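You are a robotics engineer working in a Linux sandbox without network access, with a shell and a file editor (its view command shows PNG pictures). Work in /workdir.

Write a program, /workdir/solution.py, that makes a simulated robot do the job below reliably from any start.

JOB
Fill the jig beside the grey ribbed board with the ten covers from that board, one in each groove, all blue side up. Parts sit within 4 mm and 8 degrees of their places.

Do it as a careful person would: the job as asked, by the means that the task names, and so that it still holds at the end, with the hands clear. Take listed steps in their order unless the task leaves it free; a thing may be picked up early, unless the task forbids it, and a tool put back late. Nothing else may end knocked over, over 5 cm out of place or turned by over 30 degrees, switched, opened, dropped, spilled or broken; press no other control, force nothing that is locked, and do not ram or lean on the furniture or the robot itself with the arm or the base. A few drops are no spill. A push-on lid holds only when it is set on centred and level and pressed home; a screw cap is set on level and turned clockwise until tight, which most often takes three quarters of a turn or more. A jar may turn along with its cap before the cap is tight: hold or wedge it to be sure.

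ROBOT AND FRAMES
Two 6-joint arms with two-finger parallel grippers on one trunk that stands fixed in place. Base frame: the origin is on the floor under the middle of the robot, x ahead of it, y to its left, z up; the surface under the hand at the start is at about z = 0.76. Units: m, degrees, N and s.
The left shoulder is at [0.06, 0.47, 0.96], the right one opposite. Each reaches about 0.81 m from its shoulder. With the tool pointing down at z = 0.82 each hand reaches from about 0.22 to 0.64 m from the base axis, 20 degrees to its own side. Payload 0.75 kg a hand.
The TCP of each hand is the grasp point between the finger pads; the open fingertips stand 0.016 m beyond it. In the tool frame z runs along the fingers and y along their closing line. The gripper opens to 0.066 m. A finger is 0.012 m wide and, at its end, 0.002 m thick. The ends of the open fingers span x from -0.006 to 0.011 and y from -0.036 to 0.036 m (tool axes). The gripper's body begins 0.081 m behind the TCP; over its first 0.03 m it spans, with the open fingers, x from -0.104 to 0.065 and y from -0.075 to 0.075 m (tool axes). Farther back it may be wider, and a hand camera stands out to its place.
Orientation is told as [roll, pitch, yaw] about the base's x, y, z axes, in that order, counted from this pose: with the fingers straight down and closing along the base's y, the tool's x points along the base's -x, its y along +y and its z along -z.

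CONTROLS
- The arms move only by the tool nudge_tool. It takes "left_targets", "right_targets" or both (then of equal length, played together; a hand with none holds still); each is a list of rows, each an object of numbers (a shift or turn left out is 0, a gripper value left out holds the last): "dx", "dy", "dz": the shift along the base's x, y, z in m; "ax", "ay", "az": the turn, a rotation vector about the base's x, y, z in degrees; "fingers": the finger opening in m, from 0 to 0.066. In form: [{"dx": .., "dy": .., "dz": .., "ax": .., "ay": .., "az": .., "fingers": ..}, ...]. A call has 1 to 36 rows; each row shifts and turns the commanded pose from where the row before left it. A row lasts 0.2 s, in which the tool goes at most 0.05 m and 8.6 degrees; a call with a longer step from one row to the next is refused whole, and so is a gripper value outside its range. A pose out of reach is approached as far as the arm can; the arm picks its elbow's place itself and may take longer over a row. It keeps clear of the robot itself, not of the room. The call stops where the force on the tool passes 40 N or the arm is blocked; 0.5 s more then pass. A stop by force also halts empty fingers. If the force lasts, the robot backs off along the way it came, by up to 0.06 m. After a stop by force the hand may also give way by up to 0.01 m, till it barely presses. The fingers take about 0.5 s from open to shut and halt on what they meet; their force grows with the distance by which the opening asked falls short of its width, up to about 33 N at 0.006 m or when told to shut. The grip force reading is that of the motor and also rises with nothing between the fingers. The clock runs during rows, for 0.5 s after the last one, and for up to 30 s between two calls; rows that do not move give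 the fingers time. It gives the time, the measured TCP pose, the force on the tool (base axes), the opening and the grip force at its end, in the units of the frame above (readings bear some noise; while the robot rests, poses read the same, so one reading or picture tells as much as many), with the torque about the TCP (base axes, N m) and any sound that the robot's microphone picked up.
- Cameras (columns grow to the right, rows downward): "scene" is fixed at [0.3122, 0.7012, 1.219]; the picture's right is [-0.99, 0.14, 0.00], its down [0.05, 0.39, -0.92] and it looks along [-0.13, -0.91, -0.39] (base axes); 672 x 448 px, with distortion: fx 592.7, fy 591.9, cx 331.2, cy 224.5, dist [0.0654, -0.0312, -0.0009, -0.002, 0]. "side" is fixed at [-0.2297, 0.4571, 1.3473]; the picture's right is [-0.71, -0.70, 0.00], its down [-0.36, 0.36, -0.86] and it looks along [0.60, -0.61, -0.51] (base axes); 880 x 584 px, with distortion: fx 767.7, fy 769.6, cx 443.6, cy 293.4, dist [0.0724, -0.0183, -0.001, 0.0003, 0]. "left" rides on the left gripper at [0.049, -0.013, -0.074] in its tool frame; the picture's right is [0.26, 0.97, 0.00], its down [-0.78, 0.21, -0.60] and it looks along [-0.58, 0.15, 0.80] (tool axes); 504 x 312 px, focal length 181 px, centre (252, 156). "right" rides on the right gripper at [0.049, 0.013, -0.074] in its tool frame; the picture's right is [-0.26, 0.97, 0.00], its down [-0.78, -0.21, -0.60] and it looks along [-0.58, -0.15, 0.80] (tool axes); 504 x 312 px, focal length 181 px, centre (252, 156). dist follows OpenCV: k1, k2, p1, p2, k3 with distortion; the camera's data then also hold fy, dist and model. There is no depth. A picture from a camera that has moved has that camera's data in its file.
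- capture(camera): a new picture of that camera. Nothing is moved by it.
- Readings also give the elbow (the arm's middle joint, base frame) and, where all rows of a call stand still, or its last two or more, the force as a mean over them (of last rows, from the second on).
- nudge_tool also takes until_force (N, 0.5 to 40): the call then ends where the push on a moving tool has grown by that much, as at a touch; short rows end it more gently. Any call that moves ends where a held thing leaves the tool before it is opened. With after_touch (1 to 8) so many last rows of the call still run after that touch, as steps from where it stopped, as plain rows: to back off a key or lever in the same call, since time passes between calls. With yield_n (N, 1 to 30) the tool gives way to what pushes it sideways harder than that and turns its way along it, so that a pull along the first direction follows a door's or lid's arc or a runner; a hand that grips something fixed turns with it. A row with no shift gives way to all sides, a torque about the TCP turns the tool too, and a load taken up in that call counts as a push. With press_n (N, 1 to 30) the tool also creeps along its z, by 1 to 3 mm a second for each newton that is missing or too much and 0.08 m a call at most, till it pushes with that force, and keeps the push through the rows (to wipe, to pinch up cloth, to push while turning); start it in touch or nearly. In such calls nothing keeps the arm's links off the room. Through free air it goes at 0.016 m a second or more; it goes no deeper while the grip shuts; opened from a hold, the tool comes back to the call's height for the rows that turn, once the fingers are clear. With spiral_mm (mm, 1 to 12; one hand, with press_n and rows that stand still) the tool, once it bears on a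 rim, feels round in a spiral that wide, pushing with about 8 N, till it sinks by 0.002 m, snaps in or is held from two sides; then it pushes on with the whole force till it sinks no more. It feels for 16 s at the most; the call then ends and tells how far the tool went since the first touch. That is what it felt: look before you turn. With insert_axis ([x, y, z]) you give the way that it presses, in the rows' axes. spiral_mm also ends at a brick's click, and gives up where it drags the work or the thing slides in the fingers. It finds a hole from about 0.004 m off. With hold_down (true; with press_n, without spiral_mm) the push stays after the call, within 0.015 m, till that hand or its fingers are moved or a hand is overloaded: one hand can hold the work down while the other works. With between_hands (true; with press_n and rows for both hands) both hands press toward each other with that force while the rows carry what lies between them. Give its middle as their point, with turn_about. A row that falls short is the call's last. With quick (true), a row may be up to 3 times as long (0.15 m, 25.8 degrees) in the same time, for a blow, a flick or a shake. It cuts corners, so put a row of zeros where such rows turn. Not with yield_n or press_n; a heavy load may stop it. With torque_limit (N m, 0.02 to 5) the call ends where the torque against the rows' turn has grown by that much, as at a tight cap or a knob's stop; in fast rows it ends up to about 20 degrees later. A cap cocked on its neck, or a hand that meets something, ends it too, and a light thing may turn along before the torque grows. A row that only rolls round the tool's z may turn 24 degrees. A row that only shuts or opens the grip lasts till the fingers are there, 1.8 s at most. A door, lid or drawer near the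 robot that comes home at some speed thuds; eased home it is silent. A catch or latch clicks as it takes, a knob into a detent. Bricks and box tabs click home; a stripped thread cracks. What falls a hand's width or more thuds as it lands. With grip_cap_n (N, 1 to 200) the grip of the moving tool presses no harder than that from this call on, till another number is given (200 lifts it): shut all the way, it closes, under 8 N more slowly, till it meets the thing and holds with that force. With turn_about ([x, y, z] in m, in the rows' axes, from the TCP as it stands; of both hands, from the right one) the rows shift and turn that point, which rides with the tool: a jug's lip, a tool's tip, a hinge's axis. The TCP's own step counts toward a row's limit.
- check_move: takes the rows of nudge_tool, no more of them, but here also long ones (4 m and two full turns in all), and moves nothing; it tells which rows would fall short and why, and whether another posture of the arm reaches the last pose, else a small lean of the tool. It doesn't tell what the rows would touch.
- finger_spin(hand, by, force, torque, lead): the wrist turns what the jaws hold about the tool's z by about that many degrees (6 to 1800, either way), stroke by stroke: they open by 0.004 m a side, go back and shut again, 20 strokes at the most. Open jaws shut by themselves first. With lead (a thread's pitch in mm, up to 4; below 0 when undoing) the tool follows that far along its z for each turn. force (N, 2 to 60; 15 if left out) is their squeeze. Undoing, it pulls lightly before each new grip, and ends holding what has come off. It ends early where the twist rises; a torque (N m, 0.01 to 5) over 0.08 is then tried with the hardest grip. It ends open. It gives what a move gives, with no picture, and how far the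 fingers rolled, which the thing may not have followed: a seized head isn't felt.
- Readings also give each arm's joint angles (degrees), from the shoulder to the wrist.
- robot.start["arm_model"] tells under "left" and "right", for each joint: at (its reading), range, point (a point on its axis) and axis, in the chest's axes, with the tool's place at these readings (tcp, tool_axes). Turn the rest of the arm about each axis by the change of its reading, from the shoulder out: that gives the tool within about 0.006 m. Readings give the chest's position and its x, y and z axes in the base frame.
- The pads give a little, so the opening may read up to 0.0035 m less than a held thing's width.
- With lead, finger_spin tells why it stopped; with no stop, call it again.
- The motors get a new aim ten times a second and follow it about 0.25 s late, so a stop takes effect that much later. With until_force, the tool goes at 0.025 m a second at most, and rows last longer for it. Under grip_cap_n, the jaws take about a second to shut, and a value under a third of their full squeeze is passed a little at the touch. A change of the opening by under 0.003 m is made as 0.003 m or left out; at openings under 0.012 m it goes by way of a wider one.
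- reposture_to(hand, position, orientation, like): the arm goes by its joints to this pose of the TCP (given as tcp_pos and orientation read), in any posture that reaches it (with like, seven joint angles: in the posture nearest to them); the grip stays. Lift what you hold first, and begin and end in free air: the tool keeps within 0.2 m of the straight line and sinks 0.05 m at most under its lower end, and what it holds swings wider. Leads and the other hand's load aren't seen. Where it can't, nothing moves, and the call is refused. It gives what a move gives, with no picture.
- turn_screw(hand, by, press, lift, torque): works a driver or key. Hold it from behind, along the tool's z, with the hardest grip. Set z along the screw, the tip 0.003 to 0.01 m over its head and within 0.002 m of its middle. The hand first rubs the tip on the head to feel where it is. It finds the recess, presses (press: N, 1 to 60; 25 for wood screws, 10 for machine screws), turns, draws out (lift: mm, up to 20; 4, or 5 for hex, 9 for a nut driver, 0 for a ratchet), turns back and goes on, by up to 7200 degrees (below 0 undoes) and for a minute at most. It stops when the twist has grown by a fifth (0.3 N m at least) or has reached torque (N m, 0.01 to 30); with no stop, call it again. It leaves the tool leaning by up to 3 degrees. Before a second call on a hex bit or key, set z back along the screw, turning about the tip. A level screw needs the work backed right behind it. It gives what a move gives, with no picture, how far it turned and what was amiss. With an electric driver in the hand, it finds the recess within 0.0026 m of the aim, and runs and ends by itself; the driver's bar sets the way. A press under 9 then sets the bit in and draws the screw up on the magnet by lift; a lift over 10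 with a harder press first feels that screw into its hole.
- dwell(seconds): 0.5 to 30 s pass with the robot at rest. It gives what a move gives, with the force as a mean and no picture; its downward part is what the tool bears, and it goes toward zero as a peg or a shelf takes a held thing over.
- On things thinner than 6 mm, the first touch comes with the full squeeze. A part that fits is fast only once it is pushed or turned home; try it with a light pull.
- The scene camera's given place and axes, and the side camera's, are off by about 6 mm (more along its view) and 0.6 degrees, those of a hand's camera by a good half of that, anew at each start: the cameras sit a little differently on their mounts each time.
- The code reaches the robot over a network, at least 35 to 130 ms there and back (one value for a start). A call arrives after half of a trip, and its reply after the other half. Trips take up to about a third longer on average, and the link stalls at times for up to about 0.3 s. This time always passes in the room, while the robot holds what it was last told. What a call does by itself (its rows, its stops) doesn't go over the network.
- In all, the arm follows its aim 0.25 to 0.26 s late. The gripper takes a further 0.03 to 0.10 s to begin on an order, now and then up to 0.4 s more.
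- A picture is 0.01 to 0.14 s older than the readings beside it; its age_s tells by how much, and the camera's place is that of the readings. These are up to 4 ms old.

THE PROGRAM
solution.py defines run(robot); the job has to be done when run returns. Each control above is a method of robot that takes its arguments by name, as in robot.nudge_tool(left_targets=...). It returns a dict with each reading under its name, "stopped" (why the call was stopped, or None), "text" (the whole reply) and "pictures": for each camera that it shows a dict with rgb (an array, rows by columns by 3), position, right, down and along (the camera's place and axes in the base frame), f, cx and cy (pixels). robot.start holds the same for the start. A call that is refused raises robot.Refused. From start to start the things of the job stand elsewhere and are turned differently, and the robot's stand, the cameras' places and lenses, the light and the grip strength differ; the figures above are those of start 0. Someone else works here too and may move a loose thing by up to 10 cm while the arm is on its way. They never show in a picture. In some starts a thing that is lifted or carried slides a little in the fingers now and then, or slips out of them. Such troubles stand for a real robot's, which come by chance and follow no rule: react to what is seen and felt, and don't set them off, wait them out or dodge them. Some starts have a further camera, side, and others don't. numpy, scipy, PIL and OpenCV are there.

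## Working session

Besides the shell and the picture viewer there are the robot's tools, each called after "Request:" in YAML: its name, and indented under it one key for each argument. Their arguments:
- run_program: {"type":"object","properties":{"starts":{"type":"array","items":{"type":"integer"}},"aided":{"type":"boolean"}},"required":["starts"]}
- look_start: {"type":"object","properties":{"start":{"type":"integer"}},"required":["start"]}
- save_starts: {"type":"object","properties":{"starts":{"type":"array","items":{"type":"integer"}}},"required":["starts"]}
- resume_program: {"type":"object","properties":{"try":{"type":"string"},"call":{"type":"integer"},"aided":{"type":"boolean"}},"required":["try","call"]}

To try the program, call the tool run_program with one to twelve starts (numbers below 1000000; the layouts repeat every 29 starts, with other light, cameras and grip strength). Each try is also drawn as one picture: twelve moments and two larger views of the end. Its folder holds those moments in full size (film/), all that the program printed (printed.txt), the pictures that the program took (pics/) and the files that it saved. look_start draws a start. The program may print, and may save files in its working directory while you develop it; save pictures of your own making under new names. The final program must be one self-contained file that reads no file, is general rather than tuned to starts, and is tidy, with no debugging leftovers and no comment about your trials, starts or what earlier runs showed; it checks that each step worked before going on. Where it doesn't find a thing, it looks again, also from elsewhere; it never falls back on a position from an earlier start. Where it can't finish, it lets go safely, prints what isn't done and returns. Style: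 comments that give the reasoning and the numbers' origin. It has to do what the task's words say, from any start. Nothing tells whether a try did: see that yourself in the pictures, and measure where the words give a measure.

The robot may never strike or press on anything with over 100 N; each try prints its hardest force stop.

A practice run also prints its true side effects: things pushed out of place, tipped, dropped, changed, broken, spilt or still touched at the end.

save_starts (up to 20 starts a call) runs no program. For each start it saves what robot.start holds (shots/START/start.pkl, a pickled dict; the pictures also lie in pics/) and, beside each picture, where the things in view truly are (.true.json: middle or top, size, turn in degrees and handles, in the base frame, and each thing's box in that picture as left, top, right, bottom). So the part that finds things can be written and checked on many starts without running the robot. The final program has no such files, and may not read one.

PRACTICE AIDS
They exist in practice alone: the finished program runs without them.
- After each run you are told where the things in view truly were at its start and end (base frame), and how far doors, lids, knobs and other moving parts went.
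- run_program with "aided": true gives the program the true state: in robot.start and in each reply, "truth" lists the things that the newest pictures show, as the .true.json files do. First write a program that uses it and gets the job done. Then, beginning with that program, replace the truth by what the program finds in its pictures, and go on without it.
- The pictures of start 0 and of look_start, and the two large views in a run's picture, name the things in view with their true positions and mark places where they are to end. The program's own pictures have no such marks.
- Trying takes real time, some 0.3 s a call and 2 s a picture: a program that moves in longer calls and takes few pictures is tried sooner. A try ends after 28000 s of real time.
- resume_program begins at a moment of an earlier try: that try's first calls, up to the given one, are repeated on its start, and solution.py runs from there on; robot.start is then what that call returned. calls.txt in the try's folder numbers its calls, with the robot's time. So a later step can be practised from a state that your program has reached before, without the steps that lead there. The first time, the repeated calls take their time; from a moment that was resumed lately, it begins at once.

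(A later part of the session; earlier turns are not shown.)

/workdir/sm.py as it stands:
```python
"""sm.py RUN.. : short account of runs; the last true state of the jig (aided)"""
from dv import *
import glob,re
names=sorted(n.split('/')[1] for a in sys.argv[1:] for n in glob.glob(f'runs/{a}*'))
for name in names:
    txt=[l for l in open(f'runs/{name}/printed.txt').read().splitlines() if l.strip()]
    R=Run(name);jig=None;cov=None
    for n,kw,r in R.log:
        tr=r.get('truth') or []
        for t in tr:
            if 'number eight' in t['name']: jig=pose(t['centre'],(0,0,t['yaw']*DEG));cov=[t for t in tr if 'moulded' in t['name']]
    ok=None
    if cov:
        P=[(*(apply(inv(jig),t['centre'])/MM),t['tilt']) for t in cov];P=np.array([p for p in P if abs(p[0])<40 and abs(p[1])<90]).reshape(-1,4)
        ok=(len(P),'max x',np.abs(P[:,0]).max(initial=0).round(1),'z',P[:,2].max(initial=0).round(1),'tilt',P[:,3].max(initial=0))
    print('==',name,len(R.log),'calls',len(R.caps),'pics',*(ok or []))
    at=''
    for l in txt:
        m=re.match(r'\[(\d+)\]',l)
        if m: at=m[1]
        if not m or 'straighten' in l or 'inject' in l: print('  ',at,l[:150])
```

Request:
run_program:
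  starts: [1,3,5,11,14,16]
  aided: true

```text
start 1: the program ran to its end; ended at 1010 s after 382 calls; force stops 0; side effects: none; picture: runs/023_start1/film.png
truly, at the start (base frame, m): grooved jig number eight middle [0.404, -0.209, 0.768], turned 165.0 degrees; moulded cover middle [0.329, 0.017, 0.773], turned -84.0 degrees; moulded cover middle [0.332, -0.057, 0.773], turned -83.0 degrees; moulded cover middle [0.368, 0.02, 0.773], turned -90.0 degrees; moulded cover middle [0.371, -0.057, 0.773], turned -86.0 degrees; moulded cover middle [0.407, 0.023, 0.773], turned -86.0 degrees; moulded cover middle [0.41, -0.056, 0.773], turned -82.0 degrees; moulded cover middle [0.446, 0.025, 0.773], turned -88.0 degrees; moulded cover middle [0.449, -0.054, 0.773], turned -81.0 degrees; moulded cover middle [0.485, 0.024, 0.773], turned -94.0 degrees; moulded cover middle [0.488, -0.053, 0.773], turned -92.0 degrees; ribbed board middle [0.408, -0.016, 0.765], turned -87.0 degrees; press lever middle [0.659, -0.27, 1.078], turned to -0.0 degrees (shut 0.0, open 80.0); hand roller middle [0.56, 0.012, 0.772], turned -90.0 degrees; roller wheel middle [0.56, -0.05, 0.775], turned to 0.4 degrees (shut 0.0, open 360.0); press ram middle [0.67, -0.23, 0.875], slid to 0.0 (shut 0.0, open 0.028)
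truly, at the end (base frame, m): grooved jig number eight middle [0.404, -0.209, 0.768], turned 165.0 degrees; moulded cover middle [0.395, -0.245, 0.776], turned 165.0 degrees; moulded cover middle [0.386, -0.273, 0.776], turned 164.0 degrees; moulded cover middle [0.402, -0.216, 0.776], turned 164.0 degrees; moulded cover middle [0.42, -0.145, 0.776], turned -15.0 degrees; moulded cover middle [0.406, -0.202, 0.776], turned 165.0 degrees; moulded cover middle [0.391, -0.259, 0.776], turned 165.0 degrees; moulded cover middle [0.413, -0.173, 0.776], turned 165.0 degrees; moulded cover middle [0.398, -0.231, 0.776], turned 165.0 degrees; moulded cover middle [0.409, -0.187, 0.776], turned 165.0 degrees; moulded cover middle [0.419, -0.16, 0.776], turned 165.0 degrees; press lever middle [0.659, -0.27, 1.078], turned to -0.0 degrees (shut 0.0, open 80.0); press ram middle [0.67, -0.23, 0.875], slid to 0.0 (shut 0.0, open 0.028)
truly, parts that move: press lever turns from 0 (shut) to 80 (open) degrees: -0 at the start, -0 to -0 on the way, -0 at the end; roller wheel turns from 0 (shut) to 360 (open) degrees: 0.4 at the start, 0.4 to 0.4 on the way, 0.4 at the end; press ram slides from 0 (shut) to 28 (open) mm: 0 at the start, 0 to 0 on the way, 0 at the end; clear key slides from 0 (shut) to 2 (open) mm: -0 at the start, -0 to -0 on the way, -0 at the end; plus-one key slides from 0 (shut) to 2 (open) mm: -0 at the start, -0 to -0 on the way, -0 at the end

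start 3: the program ran to its end; ended at 1155 s after 471 calls; force stops 0; side effects: none; picture: runs/023_start3/film.png
truly, at the start (base frame, m): grooved jig number eight middle [0.369, -0.178, 0.768], turned 84.0 degrees; moulded cover middle [0.283, 0.142, 0.773], turned -94.0 degrees; moulded cover middle [0.273, 0.068, 0.773], turned -93.0 degrees; moulded cover middle [0.321, 0.138, 0.773], turned -100.0 degrees; moulded cover middle [0.311, 0.062, 0.773], turned -96.0 degrees; moulded cover middle [0.36, 0.134, 0.773], turned -96.0 degrees; moulded cover middle [0.35, 0.056, 0.773], turned -92.0 degrees; moulded cover middle [0.399, 0.129, 0.773], turned -98.0 degrees; moulded cover middle [0.389, 0.051, 0.773], turned -91.0 degrees; moulded cover middle [0.437, 0.122, 0.773], turned -104.0 degrees; moulded cover middle [0.427, 0.045, 0.773], turned -102.0 degrees; ribbed board middle [0.355, 0.095, 0.765], turned -98.0 degrees; press lever middle [0.609, -0.22, 1.078], turned to -0.0 degrees (shut 0.0, open 80.0); hand roller middle [0.51, 0.062, 0.772], turned -90.0 degrees; plastic cover middle [0.498, 0.28, 0.776], turned -90.0 degrees; roller wheel middle [0.51, 0.0, 0.775], turned to 0.4 degrees (shut 0.0, open 360.0)
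truly, at the end (base frame, m): grooved jig number eight middle [0.369, -0.178, 0.768], turned 85.0 degrees; moulded cover middle [0.362, -0.178, 0.776], turned -96.0 degrees; moulded cover middle [0.303, -0.172, 0.776], turned -96.0 degrees; moulded cover middle [0.391, -0.181, 0.776], turned -96.0 degrees; moulded cover middle [0.421, -0.183, 0.776], turned -95.0 degrees; moulded cover middle [0.377, -0.179, 0.776], turned -95.0 degrees; moulded cover middle [0.318, -0.172, 0.776], turned -95.0 degrees; moulded cover middle [0.436, -0.185, 0.776], turned -95.0 degrees; moulded cover middle [0.332, -0.174, 0.776], turned -95.0 degrees; moulded cover middle [0.406, -0.182, 0.776], turned -96.0 degrees; moulded cover middle [0.347, -0.176, 0.776], turned -96.0 degrees; plastic cover middle [0.498, 0.28, 0.776], turned -90.0 degrees; press lever middle [0.609, -0.22, 1.078], turned to -0.0 degrees (shut 0.0, open 80.0); plastic cover middle [0.513, 0.281, 0.776], turned -90.0 degrees; plastic cover middle [0.528, 0.28, 0.776], turned -90.0 degrees; plastic cover middle [0.543, 0.28, 0.776], turned -90.0 degrees
truly, parts that move: press lever turns from 0 (shut) to 80 (open) degrees: -0 at the start, -0 to -0 on the way, -0 at the end; roller wheel turns from 0 (shut) to 360 (open) degrees: 0.4 at the start, 0.4 to 0.4 on the way, 0.4 at the end; press ram slides from 0 (shut) to 28 (open) mm: 0 at the start, 0 to 0 on the way, 0 at the end; clear key slides from 0 (shut) to 2 (open) mm: -0 at the start, -0 to -0 on the way, -0 at the end; plus-one key slides from 0 (shut) to 2 (open) mm: -0 at the start, -0 to -0 on the way, -0 at the end

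start 5: the program ran to its end; ended at 817 s after 352 calls; force stops 0; side effects: none; picture: runs/023_start5/film.png
truly, at the start (base frame, m): grooved jig number eight middle [0.35, -0.16, 0.768], turned 110.0 degrees; moulded cover middle [0.282, 0.142, 0.773], turned -92.0 degrees; moulded cover middle [0.275, 0.068, 0.773], turned -91.0 degrees; moulded cover middle [0.321, 0.139, 0.773], turned -97.0 degrees; moulded cover middle [0.314, 0.062, 0.773], turned -94.0 degrees; moulded cover middle [0.36, 0.137, 0.773], turned -94.0 degrees; moulded cover middle [0.352, 0.058, 0.773], turned -90.0 degrees; moulded cover middle [0.398, 0.134, 0.773], turned -96.0 degrees; moulded cover middle [0.391, 0.055, 0.773], turned -89.0 degrees; moulded cover middle [0.437, 0.128, 0.773], turned -101.0 degrees; moulded cover middle [0.43, 0.051, 0.773], turned -100.0 degrees; ribbed board middle [0.356, 0.098, 0.765], turned -95.0 degrees; hand roller middle [0.51, 0.062, 0.772], turned -90.0 degrees; press lever middle [0.609, -0.22, 1.078], turned to -0.0 degrees (shut 0.0, open 80.0); plastic cover middle [0.498, 0.28, 0.776], turned -90.0 degrees; roller wheel middle [0.51, 0.0, 0.775], turned to 0.4 degrees (shut 0.0, open 360.0)
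truly, at the end (base frame, m): grooved jig number eight middle [0.35, -0.16, 0.768], turned 110.0 degrees; moulded cover middle [0.342, -0.161, 0.776], turned -70.0 degrees; moulded cover middle [0.287, -0.183, 0.776], turned -69.0 degrees; moulded cover middle [0.37, -0.152, 0.776], turned -69.0 degrees; moulded cover middle [0.413, -0.139, 0.776], turned -70.0 degrees; moulded cover middle [0.356, -0.157, 0.776], turned -70.0 degrees; moulded cover middle [0.301, -0.179, 0.776], turned -69.0 degrees; moulded cover middle [0.399, -0.142, 0.776], turned -70.0 degrees; moulded cover middle [0.315, -0.172, 0.776], turned -70.0 degrees; moulded cover middle [0.385, -0.149, 0.776], turned -70.0 degrees; moulded cover middle [0.329, -0.169, 0.776], turned -70.0 degrees; press lever middle [0.609, -0.22, 1.078], turned to -0.0 degrees (shut 0.0, open 80.0); grooved jig number 7 middle [0.565, 0.44, 0.768], turned -94.0 degrees; grooved jig number 6 middle [0.565, 0.28, 0.768], turned -90.0 degrees; ribbed board middle [0.356, 0.1, 0.765], turned -95.0 degrees; press ram middle [0.62, -0.18, 0.875], slid to 0.0 (shut 0.0, open 0.028)
truly, parts that move: press lever turns from 0 (shut) to 80 (open) degrees: -0 at the start, -0 to -0 on the way, -0 at the end; roller wheel turns from 0 (shut) to 360 (open) degrees: 0.4 at the start, 0.4 to 0.4 on the way, 0.4 at the end; press ram slides from 0 (shut) to 28 (open) mm: 0 at the start, 0 to 0 on the way, 0 at the end; clear key slides from 0 (shut) to 2 (open) mm: -0 at the start, -0 to -0 on the way, -0 at the end; plus-one key slides from 0 (shut) to 2 (open) mm: -0 at the start, -0 to -0 on the way, -0 at the end

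start 11: the program ran to its end; ended at 1366 s after 508 calls; force stops 0; side effects: none; picture: runs/023_start11/film.png
truly, at the start (base frame, m): grooved jig number eight middle [0.404, -0.123, 0.768], turned -37.0 degrees; moulded cover middle [0.356, 0.15, 0.773], turned -93.0 degrees; moulded cover middle [0.347, 0.076, 0.773], turned -92.0 degrees; moulded cover middle [0.395, 0.146, 0.773], turned -99.0 degrees; moulded cover middle [0.386, 0.07, 0.773], turned -96.0 degrees; moulded cover middle [0.434, 0.143, 0.773], turned -95.0 degrees; moulded cover middle [0.425, 0.064, 0.773], turned -92.0 degrees; moulded cover middle [0.473, 0.138, 0.773], turned -98.0 degrees; moulded cover middle [0.463, 0.06, 0.773], turned -90.0 degrees; moulded cover middle [0.511, 0.131, 0.773], turned -103.0 degrees; moulded cover middle [0.502, 0.054, 0.773], turned -102.0 degrees; ribbed board middle [0.429, 0.104, 0.765], turned -97.0 degrees; roller wheel middle [0.61, 0.0, 0.775], turned to 0.4 degrees (shut 0.0, open 360.0); press lever middle [0.709, -0.22, 1.078], turned to -0.0 degrees (shut 0.0, open 80.0); hand roller middle [0.61, 0.063, 0.772], turned -90.0 degrees; press ram middle [0.72, -0.18, 0.875], slid to 0.0 (shut 0.0, open 0.028)
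truly, at the end (base frame, m): grooved jig number eight middle [0.405, -0.125, 0.768], turned -38.0 degrees; moulded cover middle [0.428, -0.096, 0.776], turned -38.0 degrees; moulded cover middle [0.364, -0.177, 0.776], turned 142.0 degrees; moulded cover middle [0.383, -0.155, 0.776], turned 142.0 degrees; moulded cover middle [0.392, -0.143, 0.776], turned 142.0 degrees; moulded cover middle [0.411, -0.121, 0.776], turned -38.0 degrees; moulded cover middle [0.374, -0.166, 0.776], turned 142.0 degrees; moulded cover middle [0.4, -0.131, 0.776], turned 142.0 degrees; moulded cover middle [0.446, -0.073, 0.776], turned -39.0 degrees; moulded cover middle [0.418, -0.107, 0.776], turned -38.0 degrees; moulded cover middle [0.439, -0.085, 0.776], turned 142.0 degrees; plastic cover middle [0.599, 0.444, 0.776], turned -94.0 degrees; plastic cover middle [0.598, 0.28, 0.776], turned -90.0 degrees; plastic cover middle [0.613, 0.442, 0.776], turned -94.0 degrees; ribbed board middle [0.429, 0.104, 0.765], turned -97.0 degrees; plastic cover middle [0.613, 0.281, 0.776], turned -90.0 degrees
truly, parts that move: roller wheel turns from 0 (shut) to 360 (open) degrees: 0.4 at the start, 0.4 to 0.4 on the way, 0.4 at the end; press lever turns from 0 (shut) to 80 (open) degrees: -0 at the start, -0 to -0 on the way, -0 at the end; press ram slides from 0 (shut) to 28 (open) mm: 0 at the start, 0 to 0 on the way, 0 at the end; clear key slides from 0 (shut) to 2 (open) mm: -0 at the start, -0 to -0 on the way, -0 at the end; plus-one key slides from 0 (shut) to 2 (open) mm: -0 at the start, -0 to -0 on the way, -0 at the end

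start 14: the program ran to its end; ended at 758 s after 316 calls; force stops 0; side effects: none; picture: runs/023_start14/film.png
truly, at the start (base frame, m): grooved jig number eight middle [0.318, -0.134, 0.768], turned 106.0 degrees; moulded cover middle [0.265, 0.142, 0.773], turned -89.0 degrees; moulded cover middle [0.261, 0.067, 0.773], turned -88.0 degrees; moulded cover middle [0.304, 0.14, 0.773], turned -95.0 degrees; moulded cover middle [0.3, 0.064, 0.773], turned -92.0 degrees; moulded cover middle [0.343, 0.141, 0.773], turned -91.0 degrees; moulded cover middle [0.339, 0.061, 0.773], turned -88.0 degrees; moulded cover middle [0.382, 0.139, 0.773], turned -94.0 degrees; moulded cover middle [0.378, 0.06, 0.773], turned -86.0 degrees; moulded cover middle [0.421, 0.134, 0.773], turned -99.0 degrees; moulded cover middle [0.417, 0.057, 0.773], turned -98.0 degrees; ribbed board middle [0.341, 0.101, 0.765], turned -93.0 degrees; hand roller middle [0.51, 0.063, 0.772], turned -90.0 degrees; plastic cover middle [0.498, 0.28, 0.776], turned -90.0 degrees; plastic cover middle [0.513, 0.281, 0.776], turned -90.0 degrees; plastic cover middle [0.528, 0.281, 0.776], turned -90.0 degrees
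truly, at the end (base frame, m): grooved jig number eight middle [0.318, -0.134, 0.768], turned 106.0 degrees; moulded cover middle [0.31, -0.133, 0.776], turned -74.0 degrees; moulded cover middle [0.253, -0.151, 0.776], turned -74.0 degrees; moulded cover middle [0.326, -0.135, 0.776], turned -75.0 degrees; moulded cover middle [0.382, -0.116, 0.776], turned -75.0 degrees; moulded cover middle [0.339, -0.127, 0.776], turned -74.0 degrees; moulded cover middle [0.268, -0.149, 0.776], turned -75.0 degrees; moulded cover middle [0.368, -0.121, 0.776], turned -75.0 degrees; moulded cover middle [0.283, -0.144, 0.776], turned -74.0 degrees; moulded cover middle [0.354, -0.125, 0.776], turned -75.0 degrees; moulded cover middle [0.296, -0.14, 0.776], turned -74.0 degrees; plastic cover middle [0.499, 0.444, 0.776], turned -94.0 degrees; plastic cover middle [0.513, 0.442, 0.776], turned -94.0 degrees; plastic cover middle [0.498, 0.28, 0.776], turned -90.0 degrees; press lever middle [0.609, -0.22, 1.078], turned to -0.0 degrees (shut 0.0, open 80.0); plastic cover middle [0.528, 0.441, 0.776], turned -94.0 degrees
truly, parts that move: roller wheel turns from 0 (shut) to 360 (open) degrees: 0.4 at the start, 0.4 to 0.4 on the way, 0.4 at the end; press lever turns from 0 (shut) to 80 (open) degrees: -0 at the start, -0 to -0 on the way, -0 at the end; clear key slides from 0 (shut) to 2 (open) mm: -0 at the start, -0 to -0 on the way, -0 at the end; plus-one key slides from 0 (shut) to 2 (open) mm: -0 at the start, -0 to -0 on the way, -0 at the end; press ram slides from 0 (shut) to 28 (open) mm: 0 at the start, 0 to 0 on the way, 0 at the end

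start 16: the program ran to its end; ended at 1670 s after 621 calls; force stops 0; side effects: none; picture: runs/023_start16/film.png
truly, at the start (base frame, m): grooved jig number eight middle [0.351, -0.101, 0.768], turned -175.0 degrees; moulded cover middle [0.322, 0.153, 0.773], turned -89.0 degrees; moulded cover middle [0.319, 0.078, 0.773], turned -88.0 degrees; moulded cover middle [0.361, 0.151, 0.773], turned -95.0 degrees; moulded cover middle [0.358, 0.075, 0.773], turned -91.0 degrees; moulded cover middle [0.4, 0.151, 0.773], turned -91.0 degrees; moulded cover middle [0.396, 0.072, 0.773], turned -88.0 degrees; moulded cover middle [0.439, 0.149, 0.773], turned -94.0 degrees; moulded cover middle [0.435, 0.07, 0.773], turned -86.0 degrees; moulded cover middle [0.478, 0.145, 0.773], turned -99.0 degrees; moulded cover middle [0.474, 0.068, 0.773], turned -98.0 degrees; ribbed board middle [0.398, 0.112, 0.765], turned -93.0 degrees; roller wheel middle [0.56, 0.05, 0.775], turned to 0.4 degrees (shut 0.0, open 360.0); hand roller middle [0.56, 0.112, 0.772], turned -90.0 degrees; press lever middle [0.659, -0.17, 1.078], turned to -0.0 degrees (shut 0.0, open 80.0); press ram middle [0.67, -0.13, 0.875], slid to 0.0 (shut 0.0, open 0.028)
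truly, at the end (base frame, m): grooved jig number eight middle [0.361, -0.089, 0.768], turned -179.0 degrees; moulded cover middle [0.361, -0.022, 0.776], turned 2.0 degrees; moulded cover middle [0.362, -0.141, 0.776], turned -178.0 degrees; moulded cover middle [0.363, -0.155, 0.776], turned -178.0 degrees; moulded cover middle [0.361, -0.082, 0.776], turned -178.0 degrees; moulded cover middle [0.359, -0.067, 0.776], turned -179.0 degrees; moulded cover middle [0.361, -0.126, 0.776], turned -178.0 degrees; moulded cover middle [0.36, -0.096, 0.776], turned -178.0 degrees; moulded cover middle [0.359, -0.037, 0.776], turned 2.0 degrees; moulded cover middle [0.36, -0.111, 0.776], turned -178.0 degrees; moulded cover middle [0.359, -0.052, 0.776], turned 2.0 degrees; plastic cover middle [0.548, 0.33, 0.776], turned -90.0 degrees; plastic cover middle [0.563, 0.331, 0.776], turned -90.0 degrees; plastic cover middle [0.549, 0.494, 0.776], turned -94.0 degrees; plastic cover middle [0.578, 0.33, 0.776], turned -90.0 degrees; plastic cover middle [0.563, 0.492, 0.776], turned -94.0 degrees
truly, parts that move: roller wheel turns from 0 (shut) to 360 (open) degrees: 0.4 at the start, 0.4 to 0.4 on the way, 0.4 at the end; press lever turns from 0 (shut) to 80 (open) degrees: -0 at the start, -0 to -0 on the way, -0 at the end; press ram slides from 0 (shut) to 28 (open) mm: 0 at the start, 0 to 0 on the way, 0 at the end; clear key slides from 0 (shut) to 2 (open) mm: -0 at the start, -0 to -0 on the way, -0 at the end; plus-one key slides from 0 (shut) to 2 (open) mm: -0 at the start, -0 to -0 on the way, -0 at the end
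```

```bash
cd /workdir; python3 sm.py 023 | cut -c1-130; python3 m4.py 023 | cut -c1-170
```

```text
== 023_start1 382 calls 106 pics 10 max x 1.8 z 8.0 tilt 0.0
   118 [118] inject
   118 Setback: the right hand has lost its cover.
   133 [133] straighten 8
   159 [159] inject
   159 Setback: the right hand has lost its cover.
   221 [221] inject
   221 Setback: the right hand has lost its cover.
   381 10 of 10 grooves are filled.
   381 cpu 33.335791192
== 023_start11 508 calls 131 pics 10 max x 2.3 z 8.0 tilt 0.0
   76 Setback: a cover isn't where it was.
   95 Setback: a cover isn't where it was.
   119 [119] inject
   119 Setback: the left hand has lost its cover.
   155 [155] inject
   155 Setback: the left hand has lost its cover.
   185 [185] inject
   185 Setback: the left hand has lost its cover.
   210 Setback: a pose is out of the right arm's reach.
   507 10 of 10 grooves are filled.
   507 cpu 46.553703316
== 023_start14 316 calls 93 pics 10 max x 3.2 z 8.0 tilt 0.0
   82 Setback: the right hand has lost its cover.
   97 [97] straighten 3
   143 [143] inject
   143 Setback: the left hand has lost its cover.
   171 [171] inject
   171 Setback: the left hand has lost its cover.
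   212 Setback: the left hand has lost its cover.
   272 [272] inject
   272 Setback: the right hand has lost its cover.
   315 10 of 10 grooves are filled.
   315 cpu 31.606134984
== 023_start16 621 calls 160 pics 10 max x 1.6 z 8.0 tilt 0.0
   50 [50] inject
   50 Setback: the right hand has lost its cover.
   74 Setback: the left hand has lost its cover.
   107 [107] inject
   107 Setback: the right hand has lost its cover.
   131 [131] inject
   131 Setback: the left hand has lost its cover.
   232 Setback: a cover may not lie level in its groove.
   284 Setback: the right hand has lost its cover.
   324 Setback: a pose is out of the left arm's reach.
   389 Setback: the right hand has lost its cover.
   425 Setback: the right hand has lost its cover.
   444 [444] straighten 3
   518 Setback: a cover isn't where it was.
   583 Setback: the right hand has lost its cover.
   619 10 of 10 grooves are filled.
   619 cpu 59.816777604
== 023_start3 471 calls 135 pics 10 max x 1.5 z 8.0 tilt 0.0
   23 [23] inject
   23 Setback: the right hand has lost its cover.
   89 [89] inject
   89 Setback: the right hand has lost its cover.
   214 [214] inject
   214 Setback: the right hand has lost its cover.
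   278 Setback: a cover may not lie level in its groove.
   292 [292] straighten 4
   470 10 of 10 grooves are filled.
   470 cpu 44.795246801
== 023_start5 352 calls 105 pics 10 max x 1.8 z 8.0 tilt 0.0
   132 [132] inject
   132 Setback: the right hand has lost its cover.
   260 [260] inject
   260 Setback: the left hand has lost its cover.
   329 [329] straighten 1
   351 10 of 10 grooves are filled.
   351 cpu 33.582792571
023_start1 120 down 0.022 ('jig', array([ -1., -49.,   1.]), 0, 17)
023_start1 161 down 0.062 ('jig', array([  7., -68.,   4.]), 28, 8)
023_start1 223 down 0.029
023_start11 121 down 0.082 ('jig', array([ -3., 101., -14.]), 2, 180)
023_start11 157 down 0.076 ('jig', array([ 1., 23.,  0.]), 0, 0)
023_start11 187 down 0.054 ('mat', [0.484, -0.035, 0.766], 7)
023_start14 145 down 0.044 ('board', array([-40.,  -0.,   2.]), 3, 0)
023_start14 173 down 0.066 ('jig', array([  1., -22.,   0.]), -1, 0)
023_start14 274 down 0.02 ('mat', [0.281, -0.032, 0.762], 0)
023_start16 52 down 0.032 ('jig', array([-2., 52.,  0.]), 0, 0)
023_start16 75 down 0.054 ('mat', [0.29, 0.019, 0.762], 0)
023_start16 109 down 0.053 ('jig', array([-2., 66.,  0.]), -1, 0)
023_start16 133 down 0.06 ('jig', array([  7., -37.,   1.]), 1, 3)
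023_start16 285 down 0.05 ('jig', array([ 43., -12.,  -9.]), -83, 105)
023_start3 25 down 0.026 ('jig', array([ 1., 98., -5.]), -52, 17)
023_start3 91 down 0.062 ('jig', array([ 9., 10.,  3.]), -86, 0)
023_start3 216 down 0.087 ('jig', array([  9., -17.,   2.]), 10, 16)
023_start5 134 down 0.054 ('jig', array([  1., -23.,   0.]), 1, 0)
023_start5 262 level 0.125 ('board', array([ -3., -42.,  -5.]), 77, 180)
```

```bash
cd /workdir && wc -l src/* && cat build.py && cat src/10_geom* 
```

```text
   59 src/10_geom.py
  435 src/30_vision.py
  295 src/40_arm.py
  735 src/50_job.py
   41 src/90_dev.py
 1565 total
import sys
final = 'final' in sys.argv
parts = ['10_geom', '30_vision', '40_arm', '50_job'] + ([] if final else ['90_dev'])
s = ''.join(open(f'src/{p}.py').read() for p in parts)
for a in sys.argv[1:]:
    if a.endswith('.py'): s += open(a).read()
if final: s = ''.join(l for l in s.splitlines(True) if not l.rstrip().endswith('# DEV'))
compile(s, 'solution.py', 'exec')
open('solution.py', 'w').write(s)
print(len(s.splitlines()), 'lines')
import copy
import itertools
from collections import namedtuple

import cv2
import numpy as np
from scipy.spatial.transform import Rotation

MM = 1e-3
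DEG = np.pi / 180


def pose(xyz=(0, 0, 0), turn=(0, 0, 0)):
    """4x4 pose from a position and a rotation vector."""
    T = np.eye(4)
    T[:3, :3] = cv2.Rodrigues(np.array(turn, float))[0]
    T[:3, 3] = xyz
    return T


def frame(R, xyz):
    T = np.eye(4)
    T[:3, :3] = Rotation.from_matrix(R).as_matrix()
    T[:3, 3] = xyz
    return T


def shift(x=0.0, y=0.0, z=0.0):
    return pose((x, y, z))


def spin(x=0.0, y=0.0, z=0.0):
    return pose(turn=(x, y, z))


def inv(T):
    return np.linalg.inv(T)


def apply(T, points):
    return np.asarray(points) @ T[:3, :3].T + T[:3, 3]


def gap(A, B):
    """Shift and rotation vector, in outer axes, that take pose A to pose B."""
    return np.r_[B[:3, 3] - A[:3, 3], Rotation.from_matrix(B[:3, :3] @ A[:3, :3].T).as_rotvec()]


def heading(T):
    return np.arctan2(T[1, 0], T[0, 0])


def flat(T, z):
    """The level pose at height z with T's place and heading."""
    return pose((*T[:2, 3], z), (0, 0, heading(T)))


def unit(v):
    return v / np.maximum(np.linalg.norm(v, axis=-1, keepdims=True), 1e-12)
```

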